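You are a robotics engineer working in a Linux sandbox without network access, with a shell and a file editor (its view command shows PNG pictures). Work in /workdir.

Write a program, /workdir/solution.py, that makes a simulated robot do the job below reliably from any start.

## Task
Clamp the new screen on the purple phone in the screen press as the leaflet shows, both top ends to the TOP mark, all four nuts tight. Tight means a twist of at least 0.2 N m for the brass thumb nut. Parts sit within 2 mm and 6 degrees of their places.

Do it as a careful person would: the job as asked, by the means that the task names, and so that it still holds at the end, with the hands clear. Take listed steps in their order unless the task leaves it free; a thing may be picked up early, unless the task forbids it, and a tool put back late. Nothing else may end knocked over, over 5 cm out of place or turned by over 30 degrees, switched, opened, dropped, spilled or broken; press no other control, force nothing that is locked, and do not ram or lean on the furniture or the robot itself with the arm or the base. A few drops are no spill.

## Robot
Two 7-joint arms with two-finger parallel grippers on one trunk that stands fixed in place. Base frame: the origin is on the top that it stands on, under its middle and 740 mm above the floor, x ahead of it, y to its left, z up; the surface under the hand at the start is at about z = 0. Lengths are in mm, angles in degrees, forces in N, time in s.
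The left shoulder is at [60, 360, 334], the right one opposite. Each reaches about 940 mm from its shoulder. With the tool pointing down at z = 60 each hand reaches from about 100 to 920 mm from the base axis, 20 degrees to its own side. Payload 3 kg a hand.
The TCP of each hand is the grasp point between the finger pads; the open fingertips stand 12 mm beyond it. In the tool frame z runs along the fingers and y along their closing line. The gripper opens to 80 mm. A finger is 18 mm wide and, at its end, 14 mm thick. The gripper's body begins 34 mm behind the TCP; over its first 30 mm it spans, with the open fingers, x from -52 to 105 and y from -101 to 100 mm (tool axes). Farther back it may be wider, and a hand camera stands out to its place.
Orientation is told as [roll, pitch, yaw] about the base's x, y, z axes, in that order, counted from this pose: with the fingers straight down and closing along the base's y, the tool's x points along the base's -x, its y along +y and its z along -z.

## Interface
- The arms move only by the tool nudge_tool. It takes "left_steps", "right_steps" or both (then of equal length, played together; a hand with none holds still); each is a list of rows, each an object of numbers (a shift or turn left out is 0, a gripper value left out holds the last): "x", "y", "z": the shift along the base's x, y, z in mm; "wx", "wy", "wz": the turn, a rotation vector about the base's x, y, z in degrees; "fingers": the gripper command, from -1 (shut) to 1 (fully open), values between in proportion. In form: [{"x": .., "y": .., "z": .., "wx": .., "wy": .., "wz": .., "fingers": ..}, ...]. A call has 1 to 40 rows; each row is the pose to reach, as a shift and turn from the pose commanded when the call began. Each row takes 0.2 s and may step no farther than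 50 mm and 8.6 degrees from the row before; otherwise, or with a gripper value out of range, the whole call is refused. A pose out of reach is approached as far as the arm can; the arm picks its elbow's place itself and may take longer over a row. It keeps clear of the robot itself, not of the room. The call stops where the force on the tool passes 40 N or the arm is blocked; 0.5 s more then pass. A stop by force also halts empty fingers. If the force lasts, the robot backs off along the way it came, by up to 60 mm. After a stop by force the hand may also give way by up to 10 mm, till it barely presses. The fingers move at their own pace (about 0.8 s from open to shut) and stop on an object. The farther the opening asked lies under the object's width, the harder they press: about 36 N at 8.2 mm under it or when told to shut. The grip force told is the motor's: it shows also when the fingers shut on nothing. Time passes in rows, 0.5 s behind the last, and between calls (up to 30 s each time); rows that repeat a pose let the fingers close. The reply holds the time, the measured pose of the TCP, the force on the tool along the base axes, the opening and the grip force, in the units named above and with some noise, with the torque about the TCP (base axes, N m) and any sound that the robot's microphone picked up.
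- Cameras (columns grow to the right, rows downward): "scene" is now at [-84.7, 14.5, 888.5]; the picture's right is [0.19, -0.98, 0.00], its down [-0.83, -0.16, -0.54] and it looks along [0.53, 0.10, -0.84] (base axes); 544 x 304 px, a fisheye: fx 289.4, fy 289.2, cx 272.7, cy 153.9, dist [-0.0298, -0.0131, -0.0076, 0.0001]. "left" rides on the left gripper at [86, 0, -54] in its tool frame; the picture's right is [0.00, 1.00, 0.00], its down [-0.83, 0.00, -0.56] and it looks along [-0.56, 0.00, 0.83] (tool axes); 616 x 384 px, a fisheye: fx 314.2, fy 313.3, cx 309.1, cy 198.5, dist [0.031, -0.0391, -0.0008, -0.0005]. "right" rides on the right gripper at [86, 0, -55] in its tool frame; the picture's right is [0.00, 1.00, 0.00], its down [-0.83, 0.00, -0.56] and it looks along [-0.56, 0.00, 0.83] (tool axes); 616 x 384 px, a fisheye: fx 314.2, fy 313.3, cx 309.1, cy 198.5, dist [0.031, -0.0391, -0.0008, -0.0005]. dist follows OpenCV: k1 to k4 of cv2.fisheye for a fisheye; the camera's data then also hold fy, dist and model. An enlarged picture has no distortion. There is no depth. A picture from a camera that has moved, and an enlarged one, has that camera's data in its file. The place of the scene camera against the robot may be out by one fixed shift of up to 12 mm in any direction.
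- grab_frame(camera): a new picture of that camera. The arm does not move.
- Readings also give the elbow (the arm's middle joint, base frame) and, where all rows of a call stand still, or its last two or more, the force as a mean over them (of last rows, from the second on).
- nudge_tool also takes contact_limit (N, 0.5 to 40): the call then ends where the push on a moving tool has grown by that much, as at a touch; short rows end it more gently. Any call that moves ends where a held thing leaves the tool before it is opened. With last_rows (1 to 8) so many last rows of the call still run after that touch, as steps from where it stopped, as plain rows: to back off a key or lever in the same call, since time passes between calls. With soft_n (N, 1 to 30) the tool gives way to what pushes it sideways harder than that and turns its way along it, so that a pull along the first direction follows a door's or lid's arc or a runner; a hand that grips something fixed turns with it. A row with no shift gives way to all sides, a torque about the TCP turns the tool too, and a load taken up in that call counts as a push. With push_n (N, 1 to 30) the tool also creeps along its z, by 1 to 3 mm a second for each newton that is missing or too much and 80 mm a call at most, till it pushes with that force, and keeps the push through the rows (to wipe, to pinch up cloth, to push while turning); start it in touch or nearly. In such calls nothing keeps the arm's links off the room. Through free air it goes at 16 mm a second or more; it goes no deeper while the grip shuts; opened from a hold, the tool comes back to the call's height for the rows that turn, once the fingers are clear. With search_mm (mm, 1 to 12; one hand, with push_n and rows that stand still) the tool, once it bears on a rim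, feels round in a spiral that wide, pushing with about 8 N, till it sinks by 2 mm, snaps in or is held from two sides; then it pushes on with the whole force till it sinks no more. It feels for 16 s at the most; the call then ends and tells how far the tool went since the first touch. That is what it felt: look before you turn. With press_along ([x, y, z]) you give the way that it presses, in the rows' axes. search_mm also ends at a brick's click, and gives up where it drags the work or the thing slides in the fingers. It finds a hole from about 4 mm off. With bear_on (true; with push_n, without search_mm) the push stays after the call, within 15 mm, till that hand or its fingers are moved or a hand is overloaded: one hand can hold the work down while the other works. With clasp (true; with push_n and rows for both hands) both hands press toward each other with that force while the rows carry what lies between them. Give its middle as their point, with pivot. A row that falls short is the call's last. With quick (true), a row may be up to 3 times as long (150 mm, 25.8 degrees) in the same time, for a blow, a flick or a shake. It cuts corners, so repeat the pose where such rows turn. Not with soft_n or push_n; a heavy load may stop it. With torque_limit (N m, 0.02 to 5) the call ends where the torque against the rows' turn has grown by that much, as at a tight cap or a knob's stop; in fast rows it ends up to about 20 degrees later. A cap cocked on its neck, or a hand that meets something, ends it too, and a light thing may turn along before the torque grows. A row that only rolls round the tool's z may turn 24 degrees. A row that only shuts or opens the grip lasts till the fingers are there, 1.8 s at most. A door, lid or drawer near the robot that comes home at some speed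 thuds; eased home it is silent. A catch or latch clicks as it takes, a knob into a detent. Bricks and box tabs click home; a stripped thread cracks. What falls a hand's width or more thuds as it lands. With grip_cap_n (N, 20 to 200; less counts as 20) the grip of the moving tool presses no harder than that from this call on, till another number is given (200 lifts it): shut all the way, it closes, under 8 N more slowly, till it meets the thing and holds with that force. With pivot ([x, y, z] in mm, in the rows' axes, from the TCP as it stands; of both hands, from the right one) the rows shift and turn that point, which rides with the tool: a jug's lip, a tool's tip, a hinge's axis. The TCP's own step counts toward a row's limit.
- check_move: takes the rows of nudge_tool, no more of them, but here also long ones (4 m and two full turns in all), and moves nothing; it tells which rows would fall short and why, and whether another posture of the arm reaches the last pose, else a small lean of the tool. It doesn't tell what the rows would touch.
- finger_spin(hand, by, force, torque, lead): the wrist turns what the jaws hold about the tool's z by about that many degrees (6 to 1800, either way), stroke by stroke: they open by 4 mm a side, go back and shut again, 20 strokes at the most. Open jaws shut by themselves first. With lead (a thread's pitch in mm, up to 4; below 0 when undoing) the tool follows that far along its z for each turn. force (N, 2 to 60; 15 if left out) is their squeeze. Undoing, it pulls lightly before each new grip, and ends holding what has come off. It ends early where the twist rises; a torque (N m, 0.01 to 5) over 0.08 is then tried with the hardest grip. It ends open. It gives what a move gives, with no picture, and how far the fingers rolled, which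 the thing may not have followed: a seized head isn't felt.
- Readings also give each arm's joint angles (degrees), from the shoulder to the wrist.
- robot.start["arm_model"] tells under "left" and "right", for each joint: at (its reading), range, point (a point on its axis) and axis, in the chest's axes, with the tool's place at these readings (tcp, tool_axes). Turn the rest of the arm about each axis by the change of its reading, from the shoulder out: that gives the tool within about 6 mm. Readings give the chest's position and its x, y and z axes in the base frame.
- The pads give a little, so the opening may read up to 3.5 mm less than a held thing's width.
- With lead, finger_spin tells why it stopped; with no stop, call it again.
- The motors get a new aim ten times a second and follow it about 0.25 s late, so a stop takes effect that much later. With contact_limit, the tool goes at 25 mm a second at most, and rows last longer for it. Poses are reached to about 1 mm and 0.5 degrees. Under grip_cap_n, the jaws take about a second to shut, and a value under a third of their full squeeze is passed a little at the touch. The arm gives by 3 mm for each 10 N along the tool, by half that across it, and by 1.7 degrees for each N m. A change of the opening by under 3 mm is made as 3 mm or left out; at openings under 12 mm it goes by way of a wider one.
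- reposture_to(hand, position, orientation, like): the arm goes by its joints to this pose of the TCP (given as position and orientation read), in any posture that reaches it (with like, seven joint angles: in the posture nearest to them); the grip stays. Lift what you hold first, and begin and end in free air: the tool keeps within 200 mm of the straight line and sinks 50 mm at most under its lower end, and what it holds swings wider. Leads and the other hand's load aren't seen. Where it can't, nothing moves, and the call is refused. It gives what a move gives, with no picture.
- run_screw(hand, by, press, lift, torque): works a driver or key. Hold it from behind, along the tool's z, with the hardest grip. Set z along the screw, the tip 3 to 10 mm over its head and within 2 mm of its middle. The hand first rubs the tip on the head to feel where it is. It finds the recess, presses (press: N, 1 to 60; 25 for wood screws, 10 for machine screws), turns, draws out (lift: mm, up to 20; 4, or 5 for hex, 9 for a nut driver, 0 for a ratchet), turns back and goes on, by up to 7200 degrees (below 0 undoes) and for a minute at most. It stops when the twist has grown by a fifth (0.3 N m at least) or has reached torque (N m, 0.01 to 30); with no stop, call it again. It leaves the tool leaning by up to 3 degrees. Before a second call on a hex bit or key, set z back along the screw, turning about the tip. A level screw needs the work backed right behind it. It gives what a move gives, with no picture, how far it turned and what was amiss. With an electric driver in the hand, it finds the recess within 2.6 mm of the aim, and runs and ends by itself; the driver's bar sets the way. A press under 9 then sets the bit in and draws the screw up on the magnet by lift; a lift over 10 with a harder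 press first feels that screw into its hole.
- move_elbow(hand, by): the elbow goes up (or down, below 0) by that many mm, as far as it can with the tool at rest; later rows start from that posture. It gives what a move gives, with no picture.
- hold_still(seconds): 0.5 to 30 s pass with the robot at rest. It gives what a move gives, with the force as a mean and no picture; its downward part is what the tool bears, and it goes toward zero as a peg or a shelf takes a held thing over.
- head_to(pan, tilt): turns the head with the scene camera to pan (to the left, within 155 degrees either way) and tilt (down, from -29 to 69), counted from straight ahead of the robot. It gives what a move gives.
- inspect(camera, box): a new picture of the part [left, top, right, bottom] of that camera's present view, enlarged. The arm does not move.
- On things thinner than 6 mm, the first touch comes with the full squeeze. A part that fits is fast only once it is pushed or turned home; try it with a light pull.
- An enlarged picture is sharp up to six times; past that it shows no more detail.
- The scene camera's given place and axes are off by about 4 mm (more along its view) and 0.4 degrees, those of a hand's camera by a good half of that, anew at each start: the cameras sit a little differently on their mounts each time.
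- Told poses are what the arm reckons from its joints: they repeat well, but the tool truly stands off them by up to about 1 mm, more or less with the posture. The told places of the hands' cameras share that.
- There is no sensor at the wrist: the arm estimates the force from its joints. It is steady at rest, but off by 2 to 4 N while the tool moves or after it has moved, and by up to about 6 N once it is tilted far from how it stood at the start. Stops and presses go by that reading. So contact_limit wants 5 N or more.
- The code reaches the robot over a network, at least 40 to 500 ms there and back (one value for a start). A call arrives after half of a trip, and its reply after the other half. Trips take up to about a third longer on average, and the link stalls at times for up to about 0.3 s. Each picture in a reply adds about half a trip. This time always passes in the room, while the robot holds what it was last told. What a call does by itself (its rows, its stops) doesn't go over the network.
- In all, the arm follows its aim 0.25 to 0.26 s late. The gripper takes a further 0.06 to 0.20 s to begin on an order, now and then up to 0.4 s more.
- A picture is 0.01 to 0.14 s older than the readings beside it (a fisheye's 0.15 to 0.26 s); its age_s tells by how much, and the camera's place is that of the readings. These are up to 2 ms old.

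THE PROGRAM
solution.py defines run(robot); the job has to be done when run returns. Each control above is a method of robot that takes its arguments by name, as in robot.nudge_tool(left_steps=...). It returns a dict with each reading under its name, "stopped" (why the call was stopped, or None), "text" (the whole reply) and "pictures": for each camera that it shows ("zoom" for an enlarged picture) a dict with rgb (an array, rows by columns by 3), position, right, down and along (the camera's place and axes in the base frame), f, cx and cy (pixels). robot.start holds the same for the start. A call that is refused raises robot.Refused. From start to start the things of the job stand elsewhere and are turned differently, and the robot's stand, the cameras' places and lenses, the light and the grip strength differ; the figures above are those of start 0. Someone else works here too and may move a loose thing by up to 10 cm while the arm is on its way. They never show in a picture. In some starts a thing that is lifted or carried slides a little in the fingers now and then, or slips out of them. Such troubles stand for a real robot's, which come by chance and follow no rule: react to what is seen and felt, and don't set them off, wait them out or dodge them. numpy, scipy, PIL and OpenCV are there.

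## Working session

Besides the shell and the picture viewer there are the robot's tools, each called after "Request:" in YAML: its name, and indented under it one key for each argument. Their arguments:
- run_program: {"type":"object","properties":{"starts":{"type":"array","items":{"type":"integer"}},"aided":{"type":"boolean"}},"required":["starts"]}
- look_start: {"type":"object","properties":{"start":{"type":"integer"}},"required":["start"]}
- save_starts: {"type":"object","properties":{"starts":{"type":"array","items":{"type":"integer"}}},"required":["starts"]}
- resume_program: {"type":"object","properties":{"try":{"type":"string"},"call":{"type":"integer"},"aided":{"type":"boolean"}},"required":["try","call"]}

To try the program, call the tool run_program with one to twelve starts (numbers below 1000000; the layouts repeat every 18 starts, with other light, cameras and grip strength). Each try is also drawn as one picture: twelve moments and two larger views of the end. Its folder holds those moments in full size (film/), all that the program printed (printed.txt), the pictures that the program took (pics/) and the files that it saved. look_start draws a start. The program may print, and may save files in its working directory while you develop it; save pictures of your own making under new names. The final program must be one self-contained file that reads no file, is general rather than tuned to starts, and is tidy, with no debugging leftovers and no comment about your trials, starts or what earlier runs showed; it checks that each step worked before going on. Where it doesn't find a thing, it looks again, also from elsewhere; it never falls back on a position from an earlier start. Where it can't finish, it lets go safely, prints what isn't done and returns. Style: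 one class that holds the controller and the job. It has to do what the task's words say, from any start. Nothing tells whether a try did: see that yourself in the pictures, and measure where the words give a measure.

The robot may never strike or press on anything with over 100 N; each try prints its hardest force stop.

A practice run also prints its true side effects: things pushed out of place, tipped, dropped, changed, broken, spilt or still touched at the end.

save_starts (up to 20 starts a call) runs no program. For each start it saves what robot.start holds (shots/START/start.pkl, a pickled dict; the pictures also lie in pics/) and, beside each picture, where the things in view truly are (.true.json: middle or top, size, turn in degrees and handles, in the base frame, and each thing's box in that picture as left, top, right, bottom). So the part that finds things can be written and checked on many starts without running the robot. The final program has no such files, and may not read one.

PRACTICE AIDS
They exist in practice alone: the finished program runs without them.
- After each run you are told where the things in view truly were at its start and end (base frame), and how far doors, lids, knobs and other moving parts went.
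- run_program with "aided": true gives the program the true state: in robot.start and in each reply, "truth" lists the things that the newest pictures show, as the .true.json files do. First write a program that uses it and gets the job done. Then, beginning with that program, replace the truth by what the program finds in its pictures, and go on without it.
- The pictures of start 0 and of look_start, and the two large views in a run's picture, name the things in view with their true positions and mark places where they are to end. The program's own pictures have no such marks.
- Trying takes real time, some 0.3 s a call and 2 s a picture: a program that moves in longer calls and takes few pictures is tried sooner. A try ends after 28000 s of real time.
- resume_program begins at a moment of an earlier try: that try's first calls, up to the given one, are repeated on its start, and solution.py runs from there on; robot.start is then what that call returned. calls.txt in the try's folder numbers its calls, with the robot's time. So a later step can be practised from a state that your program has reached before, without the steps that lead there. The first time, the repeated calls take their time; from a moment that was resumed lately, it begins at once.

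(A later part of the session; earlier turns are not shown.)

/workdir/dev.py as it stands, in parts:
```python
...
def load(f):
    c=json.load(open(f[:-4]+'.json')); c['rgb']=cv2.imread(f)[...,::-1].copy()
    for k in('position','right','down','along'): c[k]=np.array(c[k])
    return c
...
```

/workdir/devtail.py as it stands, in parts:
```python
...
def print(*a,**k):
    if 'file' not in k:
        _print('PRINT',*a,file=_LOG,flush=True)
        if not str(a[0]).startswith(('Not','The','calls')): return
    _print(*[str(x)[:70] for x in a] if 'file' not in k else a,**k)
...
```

```bash
cd /workdir && grep -n "=====" runs/027_start1/log.txt | head -14; awk '/===== g \[.bar/{f=1} f' runs/027_start1/log.txt | cut -c1-260 | head -60
```

```text
1:===== get_bearings [] call 0
46:===== g ['phone', array([0., 0.])] call 21
80:===== g ['screen', array([0., 0.])] call 43
114:===== g ['pad', array([0., 0.])] call 65
144:===== g ['sleeve', array([ 38., -52.])] call 86
177:===== g ['sleeve', array([-38.,  52.])] call 109
209:===== g ['sleeve', array([-38., -52.])] call 132
242:===== g ['sleeve', array([38., 52.])] call 155
275:===== g ['bar', array([38.,  0.])] call 179
288:===== recover call 191
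298:===== recover call 201
308:===== recover call 211
318:===== recover call 221
328:===== recover call 231
===== g ['bar', array([38.,  0.])] call 179
   #181 t274 reposture_to r  p[315.3, -103.0, 111.4] o[-0.1, -0.1, -179.9] F[0.3, -0.7, -0.3] w80.0 g0 el[131, -334, 652] q7=-125 q4=163 q3=113
   #182 t275 reposture_to r  p[315.6, -103.1, 111.4] o[-0.1, -0.1, -180.0] F[1.0, 0.5, 1.0] w80.0 g0 el[122, -324, 653] q7=-129 q4=163 q3=128
   #183 t277 reposture_to r  p[315.3, -103.1, 111.2] o[0.0, -0.1, -179.9] F[0.6, -1.4, 0.6] w80.0 g0 el[116, -318, 653] q7=-132 q4=163 q3=145
   #184 t281 nudge_tool r  p[440.5, -326.8, 249.0] o[-0.2, -0.1, 23.5] F[0.8, -0.8, -0.3] w80.0 g0 el[31, -474, 639] q7=1 q4=154 q3=137
   #185 t283 nudge_tool r  p[459.9, -359.9, 270.1] o[0.1, -0.1, 0.2] F[1.1, -1.4, -0.1] w80.0 g0 el[29, -475, 638] q7=19 q4=150 q3=135
   #186 t284 reposture_to r  p[459.9, -360.1, 269.7] o[0.2, 0.0, 0.2] F[0.8, -1.5, 1.3] w80.0 g0 el[27, -447, 647] q7=14 q4=150 q3=143
   #187 t285 reposture_to r  p[460.1, -359.9, 270.0] o[0.1, -0.1, 0.3] F[1.4, -1.2, -0.2] w80.0 g0 el[28, -461, 643] q7=17 q4=150 q3=139
   #188 t286 nudge_tool r  p[449.9, -360.5, 313.9] o[0.1, -0.2, 0.3] F[-0.2, -1.7, -0.5] w80.0 g0 el[3, -497, 625] q7=21 q4=147 q3=138
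   #189 t288 reposture_to r  p[450.2, -360.3, 314.0] o[0.1, -0.1, 0.3] F[1.1, -0.8, -0.1] w80.0 g0 el[-1, -464, 637] q7=16 q4=148 q3=145
   #190 t289 reposture_to r  p[450.1, -360.3, 314.0] o[0.1, -0.1, 0.3] F[1.7, -0.9, 1.1] w80.0 g0 el[1, -481, 632] q7=19 q4=148 q3=141
   #191 t290 reposture_to r  p[450.0, -360.3, 313.5] o[0.1, -0.1, 0.2] F[0.4, 0.0, 1.4] w80.0 g0 el[4, -498, 625] q7=21 q4=147 q3=137
PRINT the right elbow has no room
===== recover call 191
   #193 t291 nudge_tool r  p[450.1, -360.3, 318.6] o[0.1, -0.1, 0.3] F[1.8, -1.3, -1.3] w80.0 g0 el[3, -499, 624] q7=21 q4=147 q3=138
   #194 t293 reposture_to r  p[450.0, -360.1, 318.6] o[0.2, 0.0, 0.2] F[0.7, -0.2, 0.6] w80.0 g0 el[-2, -468, 636] q7=17 q4=147 q3=145
   #195 t294 reposture_to r  p[449.9, -360.2, 318.7] o[0.1, -0.1, 0.3] F[1.1, -1.0, -2.2] w80.0 g0 el[0, -483, 631] q7=19 q4=147 q3=141
   #196 t295 reposture_to r  p[450.0, -360.2, 318.7] o[0.1, -0.1, 0.2] F[1.4, -0.5, 0.2] w80.0 g0 el[3, -500, 623] q7=22 q4=147 q3=137
   #198 t297 nudge_tool r  p[460.1, -359.8, 269.9] o[0.1, -0.1, 0.3] F[2.4, -0.5, -1.4] w80.0 g0 el[30, -489, 633] q7=21 q4=149 q3=131
   #199 t298 reposture_to r  p[460.1, -360.2, 270.1] o[0.2, -0.1, 0.2] F[1.4, 0.9, -0.9] w80.0 g0 el[27, -459, 644] q7=16 q4=150 q3=140
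   #200 t299 reposture_to r  p[460.1, -359.8, 270.2] o[0.1, -0.1, 0.3] F[2.3, -0.3, 0.3] w80.0 g0 el[29, -474, 638] q7=19 q4=150 q3=135
   #201 t300 reposture_to r  p[460.2, -359.9, 270.2] o[0.1, -0.1, 0.3] F[2.6, 0.2, 0.1] w80.0 g0 el[30, -488, 633] q7=21 q4=149 q3=132
PRINT the right elbow has no room
===== recover call 201
   #203 t302 nudge_tool r  p[459.7, -359.9, 274.3] o[0.1, -0.1, 0.3] F[0.8, -0.7, -1.2] w80.0 g0 el[28, -490, 632] q7=21 q4=149 q3=132
   #204 t303 reposture_to r  p[459.9, -359.7, 275.0] o[0.1, -0.1, 0.2] F[2.3, -0.7, 0.1] w80.0 g0 el[25, -461, 643] q7=17 q4=150 q3=139
   #205 t304 reposture_to r  p[459.9, -359.9, 275.1] o[0.1, -0.1, 0.3] F[1.6, -1.8, 0.2] w80.0 g0 el[26, -474, 638] q7=19 q4=149 q3=136
   #206 t305 reposture_to r  p[459.8, -359.9, 275.0] o[0.1, -0.1, 0.3] F[0.1, -1.6, 0.4] w80.0 g0 el[28, -490, 632] q7=21 q4=149 q3=132
   #208 t307 nudge_tool r  p[460.1, -359.8, 270.2] o[0.1, -0.1, 0.3] F[2.2, -0.5, 2.5] w80.0 g0 el[30, -489, 632] q7=21 q4=149 q3=131
   #209 t308 reposture_to r  p[460.1, -360.1, 270.2] o[0.2, -0.1, 0.2] F[0.4, -1.2, 0.9] w80.0 g0 el[27, -459, 644] q7=16 q4=150 q3=140
   #210 t309 reposture_to r  p[460.1, -359.8, 270.3] o[0.1, -0.1, 0.3] F[1.8, -1.9, 1.3] w80.0 g0 el[29, -474, 639] q7=19 q4=150 q3=135
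   #211 t310 reposture_to r  p[460.1, -359.8, 270.3] o[0.1, -0.1, 0.3] F[2.2, -1.3, 0.5] w80.0 g0 el[30, -488, 633] q7=21 q4=149 q3=132
PRINT the right elbow has no room
===== recover call 211
   #213 t312 nudge_tool r  p[459.7, -360.0, 274.5] o[0.1, -0.1, 0.3] F[2.2, -0.3, 0.2] w80.0 g0 el[28, -490, 632] q7=21 q4=149 q3=132
   #214 t313 reposture_to r  p[460.2, -359.8, 275.2] o[0.1, -0.1, 0.3] F[0.1, -1.7, 1.9] w80.0 g0 el[25, -459, 643] q7=16 q4=150 q3=140
   #215 t314 reposture_to r  p[460.1, -359.7, 275.3] o[0.1, -0.1, 0.3] F[-0.1, -1.7, 1.0] w80.0 g0 el[26, -474, 638] q7=19 q4=149 q3=136
   #216 t316 reposture_to r  p[460.1, -359.6, 275.3] o[0.1, -0.1, 0.2] F[0.1, -0.6, 0.6] w80.0 g0 el[28, -492, 631] q7=22 q4=149 q3=132
   #218 t317 nudge_tool r  p[459.9, -359.7, 269.8] o[0.1, -0.1, 0.3] F[0.8, -0.7, 1.2] w80.0 g0 el[31, -491, 632] q7=22 q4=149 q3=131
   #219 t318 reposture_to r  p[459.9, -359.5, 270.0] o[0.2, -0.1, 0.3] F[1.3, -0.4, 0.1] w80.0 g0 el[28, -462, 642] q7=17 q4=150 q3=138
   #220 t319 reposture_to r  p[459.8, -359.8, 270.0] o[0.1, -0.1, 0.3] F[1.0, 0.8, -1.1] w80.0 g0 el[29, -474, 639] q7=19 q4=150 q3=135
   #221 t320 reposture_to r  p[459.9, -359.8, 269.9] o[0.1, 0.0, 0.3] F[0.3, -0.1, 0.8] w80.0 g0 el[31, -490, 632] q7=22 q4=149 q3=131
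PRINT the right elbow has no room
===== recover call 221
   #223 t322 nudge_tool r  p[459.7, -360.0, 274.9] o[0.1, -0.1, 0.3] F[0.3, -0.5, 0.7] w80.0 g0 el[28, -492, 631] q7=22 q4=149 q3=131
   #224 t324 reposture_to r  p[459.8, -360.2, 275.0] o[0.1, 0.0, 0.2] F[-0.1, -2.4, 0.2] w80.0 g0 el[25, -461, 643] q7=17 q4=150 q3=140
   #225 t325 reposture_to r  p[459.8, -359.8, 275.0] o[0.1, 0.0, 0.3] F[-0.8, -1.8, -0.3] w80.0 g0 el[27, -476, 638] q7=19 q4=149 q3=136
   #226 t326 reposture_to r  p[459.6, -359.9, 275.0] o[0.1, 0.0, 0.3] F[-0.8, -0.7, -0.2] w80.0 g0 el[28, -490, 632] q7=21 q4=149 q3=132
   #228 t327 nudge_tool r  p[459.9, -359.7, 269.8] o[0.1, -0.1, 0.3] F[0.6, 0.0, 0.2] w80.0 g0 el[30, -489, 633] q7=21 q4=149 q3=131
   #229 t328 reposture_to r  p[459.9, -360.0, 270.1] o[0.1, -0.1, 0.2] F[0.3, 0.8, -0.5] w80.0 g0 el[27, -459, 643] q7=16 q4=150 q3=139
   #230 t330 reposture_to r  p[459.9, -359.6, 270.2] o[0.1, 0.0, 0.3] F[-0.9, -0.6, 1.3] w80.0 g0 el[29, -475, 638] q7=19 q4=150 q3=135
   #231 t331 reposture_to r  p[459.9, -359.7, 270.1] o[0.1, 0.0, 0.3] F[2.8, 0.6, 0.0] w80.0 g0 el[30, -488, 633] q7=21 q4=149 q3=132
PRINT the right elbow has no room
===== recover call 231
   #233 t332 nudge_tool r  p[459.9, -359.9, 274.3] o[0.1, -0.1, 0.3] F[3.3, -1.8, 1.3] w80.0 g0 el[28, -490, 632] q7=21 q4=149 q3=132
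   #234 t334 reposture_to r  p[459.9, -359.8, 275.1] o[0.1, -0.1, 0.2] F[1.5, -0.6, -0.1] w80.0 g0 el[25, -461, 643] q7=17 q4=150 q3=140
   #235 t335 reposture_to r  p[459.8, -359.6, 275.3] o[0.1, -0.1, 0.3] F[1.8, -1.1, 0.8] w80.0 g0 el[26, -473, 639] q7=19 q4=149 q3=136
   #236 t336 reposture_to r  p[459.8, -359.6, 275.3] o[0.2, -0.1, 0.2] F[1.7, -0.5, 1.5] w80.0 g0 el[28, -492, 631] q7=22 q4=149 q3=132
   #238 t338 nudge_tool r  p[460.0, -359.7, 270.3] o[0.1, -0.1, 0.3] F[1.3, -1.6, 0.6] w80.0 g0 el[31, -490, 632] q7=22 q4=149 q3=131
   #239 t339 reposture_to r  p[459.9, -360.3, 269.8] o[0.2, -0.1, 0.2] F[0.8, -1.8, 0.7] w80.0 g0 el[27, -459, 644] q7=16 q4=150 q3=140
```

```bash
cd /workdir && ls runs/027_start1 | head -20; head -3 runs/027_start1/calls.txt | cut -c1-300; sed -n 225,275p runs/027_start1/log.txt | grep '#' | grep -v inspect | sed 's/F\[[^]]*\]//' | cut -c1-170; python - <<'E'
import pickle
s=pickle.load(open('shots/1/start.pkl','rb')) if __import__('os').path.exists('shots/1/start.pkl') else None
print(s['arm_model']['right']['range'], s['arm_model']['right']['at'])
E
```

```text
calls.txt
film
film.png
log.txt
pics
printed.txt
solution.py
state_0.pkl
state_109.pkl
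state_132.pkl
state_155.pkl
state_179.pkl
state_191.pkl
state_201.pkl
state_21.pkl
state_211.pkl
state_221.pkl
state_231.pkl
state_241.pkl
state_251.pkl
1 0.2 s check_move
2 2.1 s nudge_tool
3 5.1 s nudge_tool
   #148 t220 nudge_tool r  p[210.2, -27.6, 94.2] o[0.2, 0.0, -0.1]  w12.5 g32 el[125, -290, 646] q7=76 q4=162 q3=67
   #149 t228 nudge_tool r {'contact_limit': 8} p[210.5, -26.8, 38.2] o[0.2, -0.4, 0.3]  w12.5 g32 el[201, -255, 609] q7=106 q4=156 q3=31 STOP stopped in row 39 (right han
   #150 t229 nudge_tool r  p[210.5, -26.8, 38.2] o[0.2, -0.4, 0.3]  w21.4 g0 el[201, -255, 609] q7=106 q4=156 q3=31
   #151 t232 nudge_tool r  p[210.1, -27.8, 94.6] o[0.2, -0.5, 0.3]  w21.4 g0 el[121, -288, 647] q7=76 q4=162 q3=65
   #153 t234 nudge_tool r  p[211.1, -26.9, 111.4] o[0.2, 0.2, -0.1]  w79.8 g0 el[59, -281, 651] q7=54 q4=162 q3=72
   #157 t240 nudge_tool r  p[346.0, -65.8, 108.5] o[0.1, 0.0, 156.7]  w79.8 g0 el[169, -321, 639] q7=-96 q4=154 q3=60
   #158 t242 nudge_tool r  p[365.3, -71.1, 108.4] o[0.2, 0.0, 180.0]  w79.8 g0 el[188, -335, 633] q7=-117 q4=151 q3=61
   #163 t246 nudge_tool r  p[364.2, -71.5, 48.9] o[-0.2, -0.1, 179.1]  w21.1 g0 el[250, -325, 598] q7=-101 q4=148 q3=40
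   #165 t249 nudge_tool r {'contact_limit': 8} p[364.4, -71.1, 26.6] o[-0.2, -0.1, 179.1]  w21.1 g0 el[268, -317, 582] q7=-96 q4=146 q3=34
   #166 t250 nudge_tool r {'grip_cap_n': 200} p[364.4, -71.1, 26.6] o[-0.2, -0.1, 179.1]  w13.1 g32 el[268, -317, 582] q7=-96 q4=146 q3=34
   #167 t252 nudge_tool r  p[364.0, -71.5, 59.0] o[-0.2, -0.1, 179.1]  w13.1 g32 el[241, -328, 604] q7=-103 q4=149 q3=43
   #169 t254 nudge_tool r  p[315.3, -102.9, 95.0] o[0.0, 0.2, -179.9]  w13.1 g32 el[145, -320, 647] q7=-123 q4=162 q3=72
   #172 t257 nudge_tool r  p[315.4, -102.9, 95.0] o[0.0, -0.3, -179.9]  w13.1 g32 el[147, -321, 646] q7=-123 q4=162 q3=73
   #173 t265 nudge_tool r {'contact_limit': 8} p[315.0, -102.7, 38.2] o[0.0, -0.3, -179.9]  w13.1 g32 el[232, -318, 609] q7=-95 q4=156 q3=34 STOP stopped in row 39 (right
   #174 t267 nudge_tool r  p[315.0, -102.7, 38.1] o[0.0, -0.3, -179.9]  w21.1 g0 el[232, -318, 609] q7=-95 q4=156 q3=34
   #175 t269 nudge_tool r  p[315.3, -103.0, 94.4] o[0.0, -0.3, -179.9]  w21.1 g0 el[147, -321, 646] q7=-124 q4=162 q3=72
   #177 t271 nudge_tool r  p[315.5, -102.9, 111.6] o[0.0, -0.1, -179.9]  w80.0 g0 el[141, -345, 650] q7=-120 q4=162 q3=104
[[-164.0, 164.0], [-99.0, 99.0], [-164.0, 164.0], [6.0, 174.0], [-164.0, 164.0], [-33.0, 179.0], [-209.0, 119.0]] [-23.48, -20.45, 1.37, 149.72, 0.61, 50.73, -22.6]
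```

```bash
cd /workdir && for s in 0 4 6 10 17 9 15; do python summ2.py 027 $s | cut -c1-900; echo "  reposture $(grep -c reposture runs/027_start$s/log.txt)"; done
```

```text
027_start0 
  washer,38,-52: L398 LAND 4/4 ; 
  nut,-38,52: L618 LAND 3/3 [108,55,-1] t90; L640 nut has moved; L679 LAND 3/3 [109,41,0] t151; L720 nut is not seen to sit in its place; L733 stagel; L787 LAND 3/3 [-214,149,-1] t90; L821 LAND 3/3 [-214,149,-1] t90; L860 nut is not seen to sit in its place; L874 stager
  reposture 20
027_start4 
  sleeve,-38,-52: L246 sleeve has moved; L266 sleeve is not where it was; 
  bar,-38,0: L414 stagel; 
  nut,38,-52: L636 LAND 4/4 [141,25,-6] t180; L670 LAND 4/4 [94,25,6] t0 [141,25,-6] t180; L706 LAND 4/4 [141,25,-6] t180; 
  nut,-38,52: L780 LAND 3/3 [124,13,-4] t28 [141,25,-6] t180; 
  nut,-38,-52: L837 PRESS MOVED [263.  35.] [248.  48.]; 
  nut,38,52: L868 nut is not where it was; L875 stager; L882 a finger met something beside nut; L889 stager; L897 a finger met something beside nut; L904 stager; L923 stager
  reposture 9
027_start6 
  washer,38,-52: L417 LAND 4/4 [91,-51,0] t0; 
  nut,38,-52: L592 LAND 4/4 ; 
  nut,-38,-52: L699 LAND 2/2 [7,-65,6] t180; L712 stagel; L717 nut has moved; L724 stagel; L731 a finger met something beside nut; L745 stagel; L764 stagel; L771 a finger met something beside nut; L778 stagel; L827 LAND 2/2 ; L862 LAND 2/2 ; 
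  nut,38,52: L907 stager; L920 there is no free way for right hand; L933 stager; L948 a move (right: arm was blocked (hand on something outside); the; L975 stager; L998 a finger met something beside nut; L1007 stager; L1016 a finger met something beside nut; L1052 right hand finds no place to look from; L1058 PRESS MOVED [313. -15.] [316. -10.]; L1072 there is no free way for right hand; L1080 there is no free way for right hand; L1088 there is no free way for right hand; L1096 there is no free way for right hand; L1104 there is no free way for right hand; L1112 there is no free way for right hand; L1120 there is no free way for right hand; L1129 there is no free way for right hand; L1138 there is no free way for right hand; L1147 there is no free way for right hand; L1156 there is no free way for right hand; L1165 there is no free way for right hand; L1174 there is no free way for right
  reposture 33
027_start10 
  nut,38,-52: L563 LAND 4/4 [299,-101,-7] t18; L580 nut has moved; L628 LAND 4/4 [22,51,10] t90 [299,-101,-7] t18; L639 DRAG nut [365.35 -35.85  28.  ] yaw 100.8 tilt 90.0; L673 LAND 4/4 [18,19,29] t25 [299,-101,-7] t18; 
  nut,-38,52: L741 LAND 3/3 [-9,80,-5] t180 [299,-101,-7] t18; L756 nut is not where it was; L763 stagel; L774 a finger met something beside nut; L781 DRAG nut [393.83  -5.31  10.5 ] yaw -40.9 tilt 180.0; L794 stagel; L826 nut is not where it was; L836 stagel
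  reposture 26
027_start17 
  sleeve,38,52: L262 sleeve has moved; L275 sleeve is not where it was; 
  nut,38,-52: L564 LAND 4/4 ; L606 LAND 4/4 ; 
  nut,-38,52: L674 LAND 3/3 ; L686 stagel; L733 LAND 3/3 ; 
  nut,-38,-52: L782 stagel
  reposture 22
027_start9 
  screen,0,0: L97 a move (right: held thing left tool; L108 LAND 1/1 ; 
  bar,38,0: L328 right elbow has no room; L339 right elbow has no room; L350 right elbow has no room; L361 right elbow has no room; L372 right elbow has no room; L383 right elbow has no room; 
  washer,38,-52: L502 LAND 4/4 ; 
  washer,-38,52: L564 a move (left: held thing left tool; L576 LAND 3/3 ; 
  nut,-38,52: L748 LAND 3/3 ; 
  nut,-38,-52: L817 LAND 2/2 [16,-14,30] t21; L849 LAND 2/2 [11,-65,6] t180; L876 stagel; L889 left elbow has no room; L933 left hand finds no place to look from; L968 left hand finds no place to look from; L997 DRAG nut [246.8  -76.39  22.5 ] yaw 9.9 tilt 180.0; L998 there is no way to take nut; L1033 left hand finds no place to look from; L1096 left hand finds no place to look from; L1129 stagel; L1152 there is no free way for left hand; L1159 there is no free way for left hand; L1166 there is no free way for left hand; L1173 there is no free way for left hand; L1180 there is no free way for left hand; L1187 there is no free way for left hand; L1194 there is no free way for left hand; L1201 there is no free way for left hand; L1210 there is no free way for left hand; L1219 there is no free way for left hand; L1228 there is no free way for left hand; L1237 there is no free way for left 
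  reposture 76
027_start15 
  washer,-38,-52: L468 LAND 2/2 [-15,-51,0] t0 [-39,54,32] t0; L483 DRAG washer [259.79  -1.19  16.5 ] yaw 178.8 tilt 0.0; L494 DRAG washer [240.51  -1.88  12.55] yaw -180.0 tilt 58.0; L505 DRAG washer [232.3   -6.01   4.5 ] yaw -55.7 tilt 0.0; 
  nut,38,-52: L607 LAND 4/4 ; L646 LAND 4/4 ; L691 LAND 4/4 [64,58,10] t90; L702 DRAG nut [368.5  -80.61  28.  ] yaw 117.6 tilt 90.0; L721 nut is not where it was; L752 LAND 4/4 
  reposture 17
```

```bash
cd /workdir && grep -n "reposture" -B8 -A6 bak2/job.py | cut -c1-170 | head -50; echo; sed -n 828,840p runs/027_start4/log.txt | cut -c1-220
```

```text
259-
260-    def raise_elbow(self):
261-        """With the tool at rest, brings the elbow into the upright plane through the shoulder and the wrist."""
262-        pose, side, bend = self.aim[self.hand], HANDS[self.hand], self.reading[self.hand + '_joint angles'][3]
263-        (bearing, _, twist), (_, lean) = self.arm_bearing(self.hand, pose), self.arm_shape(self.hand, pose)
264-        posture = np.array([-side * bearing, lean, 0, bend, 0, 180 - bend - lean, side * twist - 45])
265-        orientation = Rotation.from_matrix((pose @ DOWN)[:3, :3]).as_euler('xyz', degrees=True)
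266-        with contextlib.suppress(self.robot.Refused):
267:            if self.call('reposture_to', hand=self.hand, position=place_of(pose).tolist(),
268-                         orientation=orientation.tolist(), like=posture.tolist())['stopped']:
269-                raise RuntimeError('the %s elbow does not come up' % self.hand)
270-
271-    def swivel(self):
272-        return abs(self.reading[self.hand + '_joint angles'][2])
273-

   #568 t848 nudge_tool r  p[257.9, -81.2, 46.0] o[-7.5, 27.2, 136.1] F[0.7, 1.1, 1.8] w33.2 g0 el[137, -236, 626] q7=-10 q4=156 q3=1
   #569 inspect {'camera': 'right', 'box': [218, 156, 396, 334]}
  fit sight_again nut 0.76 d[-0.59  0.49 -0.83] r[ 0.  0. -0.]
  fit sight_again nut 0.87 d[-0.09  0.06  0.26] r[ 0.    0.01 -0.01]
   #570 t852 nudge_tool r {'contact_limit': 8} p[267.3, -85.5, 26.1] o[-7.9, 27.1, 136.1] F[2.4, 2.6, 1.4] w33.6 g0 el[153, -219, 614] q7=-4 q4=154 q3=-0 STOP stopped in row 14 (right hand): F changed by as much as was a
FELT d[-1.41  1.05  4.17] r[ 0.04  0.04 -0.  ]
   #571 t853 nudge_tool r {'grip_cap_n': 200} p[267.3, -85.6, 26.0] o[-7.8, 27.1, 136.1] F[2.5, 2.3, 0.4] w24.8 g22 el[153, -219, 614] q7=-5 q4=154 q3=-0
   #572 t855 nudge_tool r  p[268.9, -86.7, 58.7] o[-7.8, 27.1, 136.1] F[3.4, 2.8, -2.9] w24.8 g22 el[133, -251, 633] q7=-12 q4=158 q3=1
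   #574 t857 nudge_tool r  p[211.2, 72.9, 94.9] o[0.2, 0.0, 134.8] F[1.9, 1.5, -0.4] w24.8 g23 el[139, -231, 624] q7=-55 q4=145 q3=22
PRINT-ish PRESS MOVED [263.  35.] [248.  48.]
   #575 inspect {'camera': 'right', 'box': [116, 0, 500, 384]}
   #576 inspect {'camera': 'right', 'box': [219, 207, 396, 384]}
  fit sight_in_hand nut 0.91 d[-0.92 -0.05  0.69] r[-0.05  0.09  0.  ]
```

```bash
cd /workdir && grep -n "=====\|SEAT\|PRINT" runs/027_start17/log.txt | cut -c1-130 | sed -n 18,70p
```

```text
276:===== recover call 177
309:SEAT sleeve d[ 0.01  0.28 -0.22] r[-0.27 -0.07  0.03]
310:===== g ['bar', array([38.,  0.])] call 203
339:SEAT bar d[-0.15 -0.63 -0.51] r[-0.12  0.21 -0.16]
340:===== g ['bar', array([-38.,   0.])] call 224
373:SEAT bar d[-0.4  -0.26 -0.45] r[ 0.33 -0.28  0.13]
374:===== g ['washer', array([ 38., -52.])] call 249
427:SEAT washer d[-0.09 -0.59  0.23] r[ 0.27 -0.31 -0.  ]
428:===== g ['washer', array([-38.,  52.])] call 292
463:SEAT washer d[-0.36 -0.37  0.1 ] r[-0.13  0.3   0.  ]
464:===== g ['washer', array([-38., -52.])] call 315
499:SEAT washer d[-0.25  0.41 -0.17] r[ 0.06  0.35 -0.  ]
500:===== g ['washer', array([38., 52.])] call 338
534:SEAT washer d[ 0.02 -0.02  0.07] r[-0.36  0.41  0.  ]
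535:===== g ['nut', array([ 38., -52.])] call 361
552:PRINT-ish TESTDROP nut
553:PRINT test drop
554:===== recover call 375
571:SEAT nut None
594:PRINT-ish TESTDROP nut
595:PRINT test drop
596:===== recover call 406
612:SEAT nut None
645:SEAT nut d[ 0.02 -0.07  5.46] r[ 0.06 -0.67 -0.01]
646:===== g ['nut', array([-38.,  52.])] call 440
663:PRINT-ish TESTDROP nut
664:PRINT test drop
665:===== recover call 453
680:SEAT nut None
721:PRINT-ish TESTDROP nut
722:PRINT test drop
723:===== recover call 499
739:SEAT nut None
775:SEAT nut d[ 0.2  -0.08  5.58] r[ 0.18 -0.39  0.01]
776:===== g ['nut', array([-38., -52.])] call 534
833:SEAT nut d[ 0.36 -0.01  5.46] r[ 0.16  0.84 -0.01]
834:===== g ['nut', array([38., 52.])] call 580
866:SEAT nut d[ 0.52 -0.11  4.89] r[0.36 0.56 0.01]
867:===== <lambda> [] call 603
872:PRINT The screen is clamped and all four nuts are tight.
873:PRINT calls {'calls': 608, 'pics': 132} cpu 116 real 2299
```

```bash
cd /workdir && sed -n '680,720p;776,832p' runs/027_start17/log.txt | grep -v "fit \|inspect\|FELT\|PRESS d" | sed 's/el\[.*q3=[-0-9]*//' | cut -c1-175; cat t38.py
```

```text
SEAT nut None
   #465 t722 nudge_tool l  p[187.2, -228.2, 99.4] o[-19.8, 0.0, -29.7] F[-1.7, 0.4, -1.4] w79.9 g0 
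STOCK 0.1s 
     nut [ 173.02 -256.96   10.5 ] yaw -146.4 tilt 0.0 0.97 TRUE [283.0, -82.0, 11.0] yaw -33.0 tilt 0
   #467 out of reach [ 173.02 -256.96   70.21] yaw -131.4 lean [-11.25   9.92] left hand would fall short: row 4, 5, 6, 7, 8, 9, 10, 11, 12, 13, 14, 15, 16, 17, 18 (row 4: the
PLAN True nut staging left cost 6.60 pick [ 173.02 -256.96   20.21] yaw -131.4 lean [-11.25   9.92] put [ 308.   -144.73   20.21] yaw -135.0 lean [-10.61  10.61]
   #470 out of reach [ 177.99 -251.31   48.31] yaw -131.4 lean [-11.25   9.92] left hand would fall short: row 4, 5, 6, 7, 8, 9, 10, 11, 12, 13, 14 (row 4: the arm would meet 
   #472 t730 nudge_tool l  p[177.9, -251.8, 48.5] o[0.0, -15.2, -131.5] F[-0.2, -1.0, -0.7] w32.3 g0 
   #474 t734 nudge_tool l {'contact_limit': 8} p[173.3, -257.1, 20.5] o[0.0, -15.2, -131.5] F[-1.2, -0.7, -1.5] w32.3 g0 
   #475 t736 nudge_tool l {'grip_cap_n': 200} p[173.2, -256.9, 20.3] o[0.0, -15.2, -131.5] F[-1.4, -0.5, -1.7] w24.8 g38 
   #476 t738 nudge_tool l  p[172.5, -256.5, 58.8] o[0.0, -15.2, -131.5] F[-0.8, 1.1, -1.7] w24.8 g38 
   #477 t739 reposture_to l  p[172.4, -256.5, 59.0] o[0.1, -15.0, -131.6] F[-1.9, 0.9, -0.7] w24.8 g38 
   #478 t740 reposture_to l  p[173.5, -256.4, 58.7] o[0.2, -15.1, -131.7] F[-1.9, 0.0, -2.5] w24.8 g38 
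   #479 t742 reposture_to l  p[172.5, -256.8, 59.2] o[0.0, -14.8, -131.6] F[-1.7, -0.7, -1.2] w24.8 g38 
   #480 t743 reposture_to l  p[172.9, -256.4, 58.7] o[0.1, -15.2, -131.6] F[-1.7, -1.7, -2.4] w24.8 g38 
   #482 t746 nudge_tool l  p[308.4, -144.7, 34.1] o[0.2, -15.3, -135.3] F[-0.9, -1.4, -1.0] w24.8 g37 
   #483 t749 nudge_tool l {'contact_limit': 6} p[308.4, -144.9, 20.1] o[0.2, -15.3, -135.3] F[-1.4, -1.0, 0.7] w24.8 g38 
   #484 t750 nudge_tool l  p[308.2, -144.9, 19.1] o[-0.2, -14.9, -135.2] F[-1.0, -0.7, 0.5] w32.7 g0 
   #485 t753 nudge_tool l  p[312.7, -140.1, 95.0] o[-0.2, -14.9, -135.2] F[-0.5, -1.2, -1.1] w32.7 g0 
   #487 t760 nudge_tool l  p[307.8, -144.6, 104.5] o[0.1, -0.3, 0.1] F[-0.6, -1.1, -1.3] w79.9 g0 
STOCK 0.3s 
     nut [ 307.12 -144.03   10.5 ] yaw -52.3 tilt 0.0 1.00 TRUE [283.0, -82.0, 11.0] yaw -33.0 tilt 0
PLAN True nut direct left cost 0.47 pick [ 307.12 -144.03   18.3 ] yaw 172.7 lean [0. 0.] put [314.58  73.28  65.3 ] yaw 165.1 lean [0. 0.]
   #492 t767 nudge_tool l  p[307.1, -144.5, 64.7] o[0.1, 0.3, -156.0] F[-1.6, -0.6, -0.7] w33.0 g0 
   #493 t769 nudge_tool l  p[307.5, -143.9, 49.5] o[-0.1, 0.0, 172.9] F[-1.1, 1.1, -1.8] w33.0 g0 
   #495 t773 nudge_tool l {'contact_limit': 8} p[307.1, -144.5, 18.3] o[0.0, 0.0, 172.9] F[-2.6, 0.0, -0.3] w33.0 g0 
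   #496 t774 nudge_tool l {'grip_cap_n': 200} p[307.1, -144.4, 18.2] o[0.0, 0.0, 172.9] F[-2.5, 0.0, -0.5] w23.4 g38 
   #497 t776 nudge_tool l  p[306.7, -144.8, 59.1] o[0.0, 0.0, 172.9] F[-1.9, 0.5, -0.9] w23.4 g38 
   #498 t779 nudge_tool l  p[314.2, 72.9, 86.7] o[0.2, 0.3, 165.0] F[-1.6, 0.3, -0.7] w37.6 g0 
   #499 t782 hold_still l  p[314.1, 72.8, 86.7] o[0.2, 0.3, 164.9] F[-1.5, 0.4, -0.4] w37.6 g0 
===== g ['nut', array([-38., -52.])] call 534
   #536 t869 nudge_tool l  p[319.2, -78.5, 104.9] o[0.1, 0.3, -44.9] F[-1.0, 0.6, -0.2] w79.9 g0 
STOCK 0.4s 
     nut [281.37 -81.98  10.5 ] yaw 175.0 tilt 0.0 0.96 TRUE [283.0, -82.0, 11.0] yaw -33.0 tilt 0 
     nut [320.3  -77.35  10.5 ] yaw -120.9 tilt 0.0 0.96 TRUE [321.0, -78.0, 11.0] yaw 175.0 tilt 0
PLAN True nut staging left cost 8.28 pick [320.3  -77.35  27.71] yaw 134.1 lean [-10.77 -10.44] put [ 323.   -144.71   27.71] yaw 165.0 lean [ -3.88 -14.49]
   #541 t880 nudge_tool l  p[335.0, -63.8, 83.7] o[8.0, 7.6, -178.3] F[-0.8, 0.1, -1.3] w33.0 g0 
   #542 t882 nudge_tool l  p[316.2, -73.1, 48.5] o[-0.1, 14.9, 134.1] F[-1.5, -1.9, -1.3] w33.0 g0 
   #544 t886 nudge_tool l {'contact_limit': 8} p[319.4, -77.8, 29.4] o[-0.1, 14.9, 134.2] F[-1.1, 1.5, 0.6] w33.0 g0  STOP stopped in row 11 (left hand): F changed by as much 
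   #545 t888 nudge_tool l {'grip_cap_n': 200} p[319.9, -77.8, 29.3] o[-0.1, 14.9, 134.2] F[-1.5, 0.7, -0.9] w22.8 g38 
   #546 t889 nudge_tool l  p[320.6, -77.7, 59.4] o[-0.1, 14.9, 134.2] F[-1.0, -1.0, -2.9] w22.8 g39 
   #548 t892 nudge_tool l  p[323.3, -145.3, 43.5] o[-0.3, 15.0, 165.1] F[-1.6, 0.4, -1.7] w22.8 g38 
   #549 t895 nudge_tool l {'contact_limit': 6} p[323.1, -145.5, 29.4] o[-0.2, 15.1, 165.1] F[-1.2, -0.2, 0.3] w22.8 g38 
   #550 t897 nudge_tool l  p[323.1, -145.5, 28.1] o[-0.2, 15.1, 165.1] F[-2.2, 0.0, -2.4] w33.0 g0 
   #551 t899 nudge_tool l  p[317.2, -143.1, 95.0] o[-0.3, 15.1, 165.1] F[-2.7, -0.1, -2.8] w33.0 g0 
   #553 t905 nudge_tool l  p[430.9, 259.9, 234.7] o[1.4, -2.8, -39.0] F[-1.0, -1.1, -0.5] w33.0 g0 
   #554 t907 nudge_tool l  p[459.7, 360.0, 270.2] o[0.1, -0.1, 0.1] F[-2.5, -0.7, -1.2] w33.0 g0 
   #555 t910 nudge_tool l  p[370.4, 364.6, 629.6] o[0.1, -0.1, 0.0] F[-0.7, -1.0, -0.5] w33.0 g0 
   #556 t913 nudge_tool r  p[459.4, -360.2, 269.7] o[0.1, -0.1, 0.0] F[1.4, 2.3, 0.5] w79.9 g0 
   #558 t917 nudge_tool r  p[280.7, -81.3, 105.2] o[-0.1, 0.0, 75.1] F[2.3, 0.6, -0.4] w79.9 g0 
STOCK 0.1s 
     nut [282.25 -82.15  10.5 ] yaw 28.5 tilt 0.0 0.97 TRUE [283.0, -82.0, 11.0] yaw -33.0 tilt 0
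PLAN True nut direct right cost 0.38 pick [282.25 -82.15  18.3 ] yaw 73.5 lean [ 0. -0.] put [210.58  73.08  65.3 ] yaw 75.1 lean [ 0. -0.]
   #563 t920 nudge_tool r  p[282.9, -82.6, 49.4] o[-0.1, 0.0, 73.8] F[0.8, 0.6, 1.3] w33.3 g0 
   #565 t924 nudge_tool r {'contact_limit': 8} p[283.2, -82.1, 18.9] o[-0.1, 0.0, 73.7] F[2.2, 1.3, -0.1] w33.3 g0 
   #566 t925 nudge_tool r {'grip_cap_n': 200} p[283.1, -82.1, 19.0] o[-0.1, 0.0, 73.2] F[1.9, 1.0, 1.2] w23.4 g38 
   #567 t928 nudge_tool r  p[282.5, -82.6, 59.4] o[-0.1, 0.0, 73.2] F[1.6, -1.1, -0.6] w23.4 g38 
   #569 t930 nudge_tool r  p[211.4, 73.2, 87.4] o[0.1, -0.1, 75.0] F[1.7, 0.5, -0.3] w23.4 g38 
INHAND nut d[ 0.   -0.76  0.28] r[-0.   -0.05 -0.  ] now [-0.16  0.07 -8.22] yaw -44.7 tilt 0.1
   #572 t933 nudge_tool r  p[211.5, 73.2, 87.4] o[0.1, -0.1, 75.0] F[1.7, 0.6, -0.3] w23.4 g38 
   #573 t936 nudge_tool r {'contact_limit': 8} p[210.9, 73.5, 71.9] o[0.1, -0.1, 75.0] F[0.4, 1.0, 2.2] w23.4 g38  STOP stopped in row 12 (right hand): F changed by as much as
   #574 t955 finger_spin r  p[210.7, 72.6, 71.1] o[-0.2, 0.0, -44.7] F[1.4, 1.1, 1.3] w37.6 g0 
      TEXT ['fingers rolled: 300.0', 'strokes: 3']
   #575 t959 nudge_tool r  p[210.6, 72.7, 71.1] o[-0.1, 0.1, 47.2] F[2.6, 2.5, -0.1] w37.6 g0 
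   #576 t961 nudge_tool r  p[210.8, 72.7, 97.4] o[-0.1, 0.1, 47.1] F[0.8, 1.3, -0.8] w37.6 g0 
   #578 t963 nudge_tool r  p[210.5, 72.8, 142.7] o[0.2, -0.3, 45.0] F[2.2, 1.1, 0.3] w79.9 g0 
from t35 import *
import sys
def near_call(run,line):
    L=open(run+'/log.txt').read().split('\n')
    for l in L[line::-1]:
        m=re.match(r"   #(\d+) inspect",l)
        if m: return int(m.group(1))
ims=[]
for a in sys.argv[2:]:
    s,line=a.split(':'); run='runs/%s_start%s'%(sys.argv[1],s); n=near_call(run,int(line)-1)
    c=cam(pic_of(run,n)); im=np.clip(c.image[...,::-1]*(110/c.image.mean()),0,255).astype(np.uint8); im=cv2.resize(im,(440,440)); cv2.putText(im,'%s #%d'%(a,n),(5,20),0,.7,(0,0,255),2); ims.append(im)
while len(ims)>3 and len(ims)%3: ims.append(ims[0]*0)
cv2.imwrite('v/a.png',np.vstack([np.hstack(ims[i:i+3]) for i in range(0,len(ims),3)]))
```

```bash
cd /workdir && grep -n "inspect" runs/027_start17/log.txt | awk -F: '$1>530' | cut -c1-75 | tr '\n' ';' | sed "s/inspect {'camera': //g; s/'box': \[[^;]*;/;/g" | tr -s ' '; python t38.py 027 17:557 17:599 17:641 17:668 17:726 17:771 17:830 17:851 17:862
```

```text
533: #361 'left', ;537: #364 'left', ;543: #370 'left', ;558: #381 'left', ;567: #385 'left', ;570: #386 'left', ;580: #396 'left', ;585: #401 'left', ;600: #412 'left', ;608: #415 'left', ;611: #416 'left', ;614: #419 'left', ;619: #424 'left', ;627: #430 'left', ;628: #431 'left', ;641: #439 'left', ;644: #440 'left', ;648: #443 'left', ;654: #448 'left', ;669: #459 'left', ;676: #462 'left', ;679: #463 'left', ;682: #466 'left', ;689: #473 'left', ;706: #488 'left', ;712: #494 'left', ;727: #505 'left', ;735: #508 'left', ;738: #509 'left', ;741: #512 'left', ;747: #517 'left', ;755: #523 'left', ;756: #524 'left', ;771: #533 'left', ;774: #534 'left',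 ;778: #537 'left', ;785: #543 'left', ;802: #559 'right', ;807: #564 'right', ;815: #570 'right', ;816: #571 'right', ;829: #579 'right', ;832: #580 'right', ;836: #583 'right', ;841: #588 'right', ;849: #594 'right', ;850: #595 'right', ;862: #602 'right', ;865: #603 'right', ;
```

View /workdir/v/a.png

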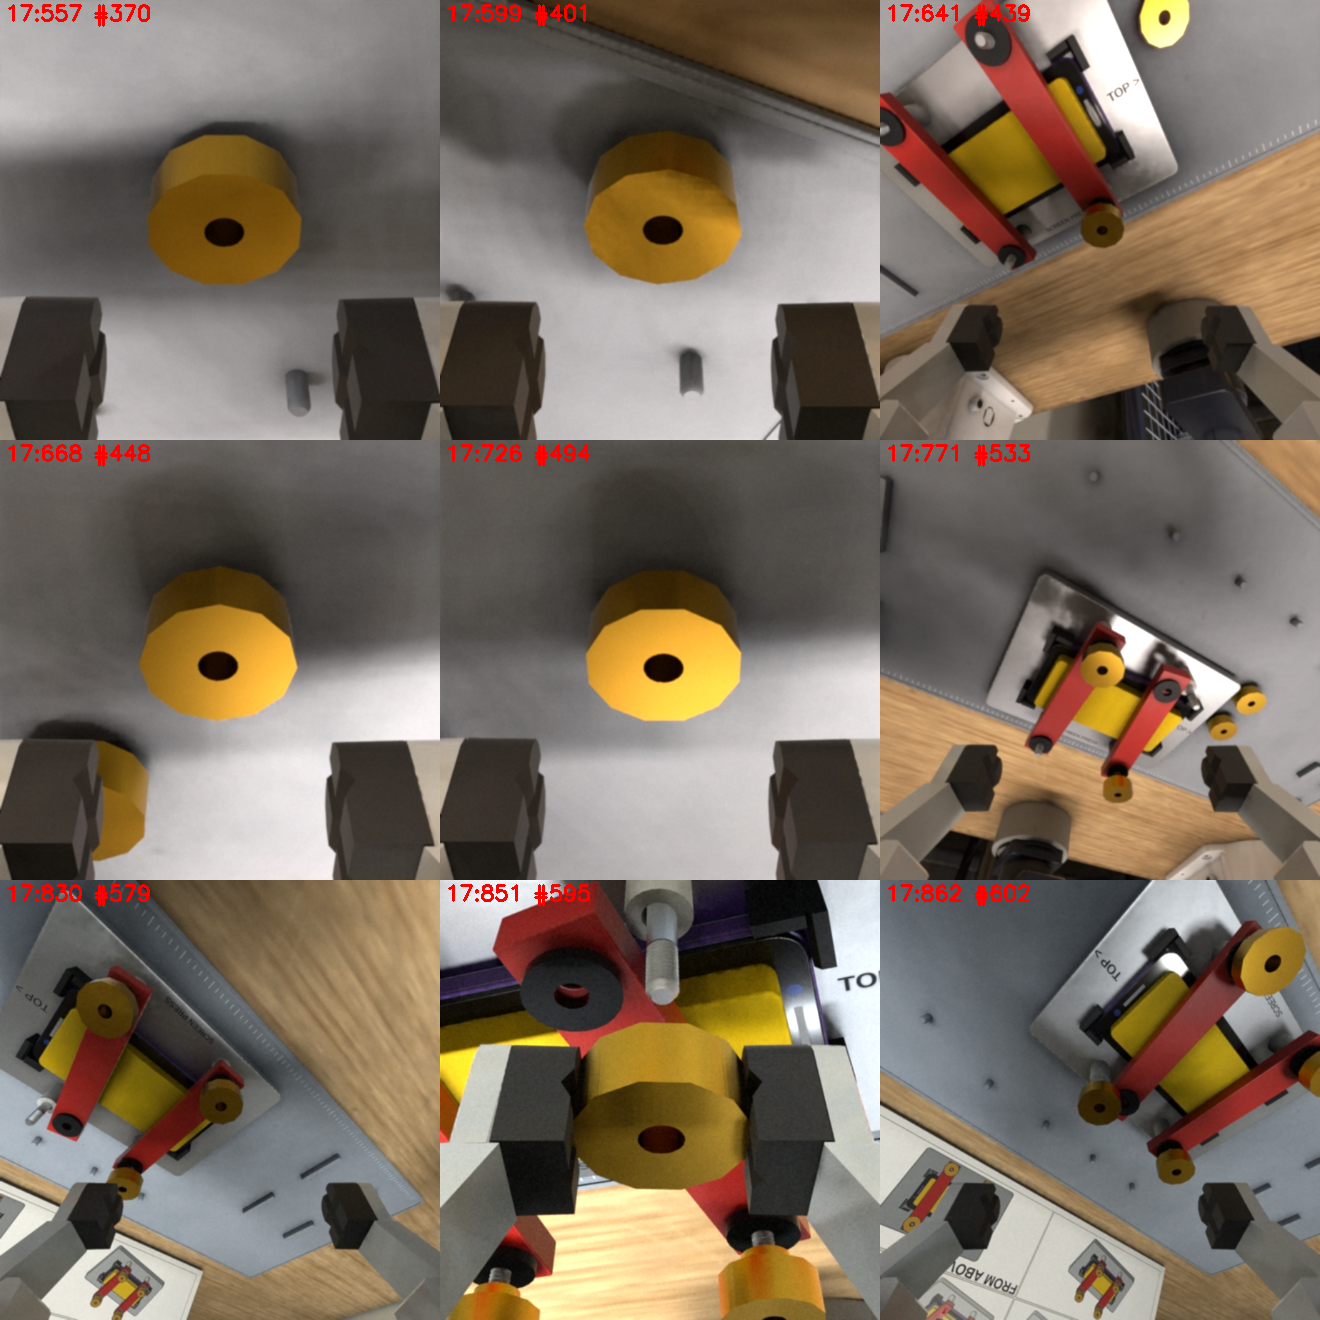

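```bash
cd /workdir && python t38.py 027 17:670 17:677 17:728 && cp v/a.png v/b.png && grep -n "inspect\|PRINT\|SEAT" runs/027_start0/log.txt | awk -F: '$1>590 && $1<900' | cut -c1-60 | tr '\n' ';' | sed "s/inspect {'camera': //g; s/'box': \[[^;]*;/;/g" | tr -s ' '
```

```text
593: #400 'right', ;602:PRINT-ish TESTDROP nut;603:PRINT test drop;608: #411 'right', ;613: #414 'right', ;621: #418 'right', ;624: #419 'right', ;625:SEAT nut None;632: #428 'left', ;637: #433 'left', ;640:PRINT the nut has moved;644: #438 'left', ;653: #447 'left', ;662:PRINT-ish TESTDROP nut;663:PRINT test drop;668: #458 'left', ;674: #461 'left', ;682: #465 'left', ;685: #466 'left', ;686:SEAT nut None;688: #469 'left', ;693: #474 'left', ;701: #480 'left', ;702: #481 'left', ;715: #489 'left', ;718: #490 'left', ;719:SEAT nut None;720:PRINT the nut is not seen to sit in its place;724: #495 'left', ;727: #496 'left', ;728:SEAT nut None;730: #499 'left', ;736: #505 'left', ;760: #528 'right', ;765: #533 'right', ;775:PRINT-ish TESTDROP nut;776:PRINT test drop;781: #545 'right', ;789: #548 'right', ;792: #549 'right', ;793:SEAT nut None;795: #552 'right', ;800: #557 'right', ;809:PRINT-ish TESTDROP nut;810:PRINT test drop;815: #568 'right', ;823: #571 'right', ;826: #572 'right', ;827:SEAT nut None;829: #575 'right', ;834: #580 'right', ;842: #586 'right', ;843: #587 'right', ;855: #594 'right', ;858: #595 'right', ;859:SEAT nut d[ 0.43 -0.01 -3.9 ] r[-0.63 -0.23 0. ];860:PRINT the nut is not seen to sit in its place;864: #600 'right', ;867: #601 'right', ;868:SEAT nut None;871: #605 'right', ;876: #610 'right', ;890: #622 'right', ;895: #627 'right', ;
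```

View /workdir/v/b.png

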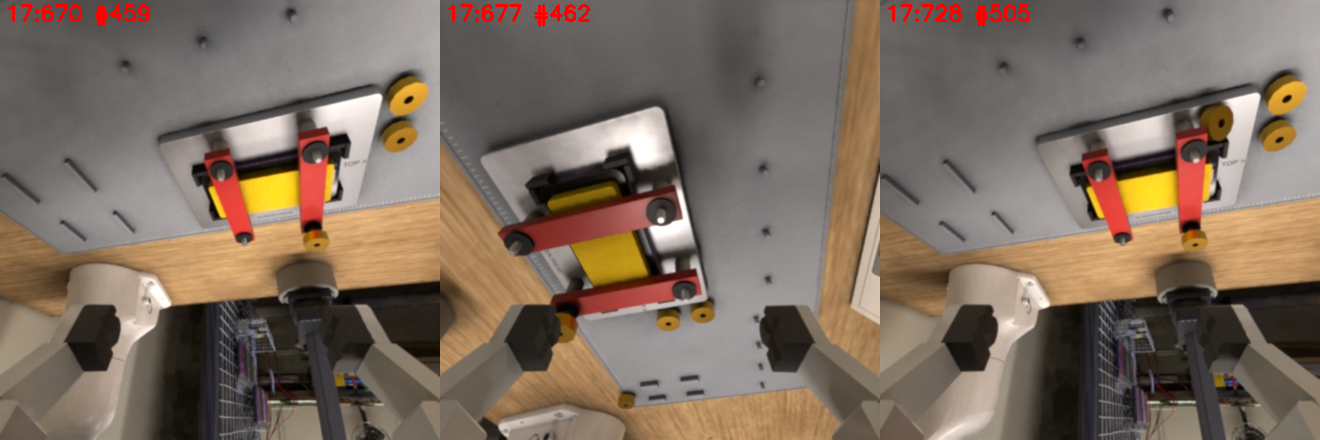

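```bash
cd /workdir && sed -n '728,757p' runs/027_start17/log.txt | grep -v "inspect\|PRESS d" | sed 's/el\[.*q3=[-0-9]*//' | cut -c1-175; python t38.py 027 17:742 17:748 17:756 0:622 0:683 0:703 0:716 0:731 0:737
```

```text
STOCK 2.6s 
     nut [319.21 -78.02  10.5 ] yaw 9.8 tilt 0.0 0.83 TRUE [321.0, -78.0, 11.0] yaw 175.0 tilt 0 
     nut [319.24 -22.31  28.03] yaw -57.4 tilt 41.5 0.92 TRUE [321.0, -78.0, 11.0] yaw 175.0 tilt 0 
     nut [280.56 -82.47  10.5 ] yaw 64.1 tilt 0.0 0.93 TRUE [283.0, -82.0, 11.0] yaw -33.0 tilt 0
COMB 0.0s
LANDED nut 3 3 [([38.0, -52.0, 46.0], 0), ([117.0, 20.0, -6.0], 0), ([113.0, 58.0, -6.0], 0)] | [([113.0, 56.0, -6.0], 0, 0.83), ([58.0, 56.0, 12.0], 42, 0.92), ([118.0, 18.0,
   #507 t794 nudge_tool l  p[315.2, 73.0, 143.2] o[-0.2, -0.3, -105.1] F[-0.8, 1.2, -0.3] w79.5 g0 
  fit sight_press press 0.83 d[0.07 0.35 0.3 ] r[-0.02 -0.05 -0.07]
SEAT nut None
   #511 t800 nudge_tool l  p[319.2, -22.1, 122.7] o[0.0, -0.2, 149.9] F[-1.1, -0.7, -0.5] w79.5 g0 
STOCK 1.6s 
     nut [319.37 -77.76  10.5 ] yaw -54.1 tilt 0.0 0.88 TRUE [321.0, -78.0, 11.0] yaw 175.0 tilt 0 
     nut [317.78 -23.63  25.49] yaw -57.8 tilt 39.4 1.00 TRUE [321.0, -78.0, 11.0] yaw 175.0 tilt 0
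PLAN True nut direct left cost 3.05 pick [322.95 -31.85  37.31] yaw -102.8 lean [33.36 21.01] put [314.58  73.28  72.8 ] yaw -104.9 lean [-0.  0.]
   #516 t807 nudge_tool l  p[330.7, -44.3, 55.4] o[-30.2, 26.6, -110.1] F[-1.9, -0.3, -0.4] w33.0 g0 
  fit sight_again nut 0.75 d[ 0.25 -0.04  0.06] r[-0. -0. -0.]
  fit sight_again nut 0.87 d[ 0.24 -0.03 -0.13] r[0.   0.02 0.12]
   #518 t811 nudge_tool l {'contact_limit': 8} p[323.9, -32.2, 37.5] o[-30.3, 26.6, -110.1] F[-1.4, -0.2, -0.2] w33.0 g0 
FELT d[ 0.69 -0.31  0.13] r[-0.03  0.14  0.07]
   #519 t812 nudge_tool l {'grip_cap_n': 200} p[323.9, -32.3, 37.6] o[-30.3, 26.6, -110.1] F[-1.2, -0.4, 0.0] w23.1 g38 
   #520 t814 nudge_tool l  p[322.9, -31.6, 93.5] o[-30.2, 26.6, -110.1] F[-0.9, -0.7, -0.4] w23.1 g38 
   #522 t817 nudge_tool l  p[314.4, 73.1, 94.9] o[-0.2, 0.0, -105.3] F[-1.8, -0.2, -0.3] w23.1 g38 
  fit sight_in_hand nut 0.84 d[-0.23 -0.1   0.59] r[-0.08 -0.34 -0.01]
```

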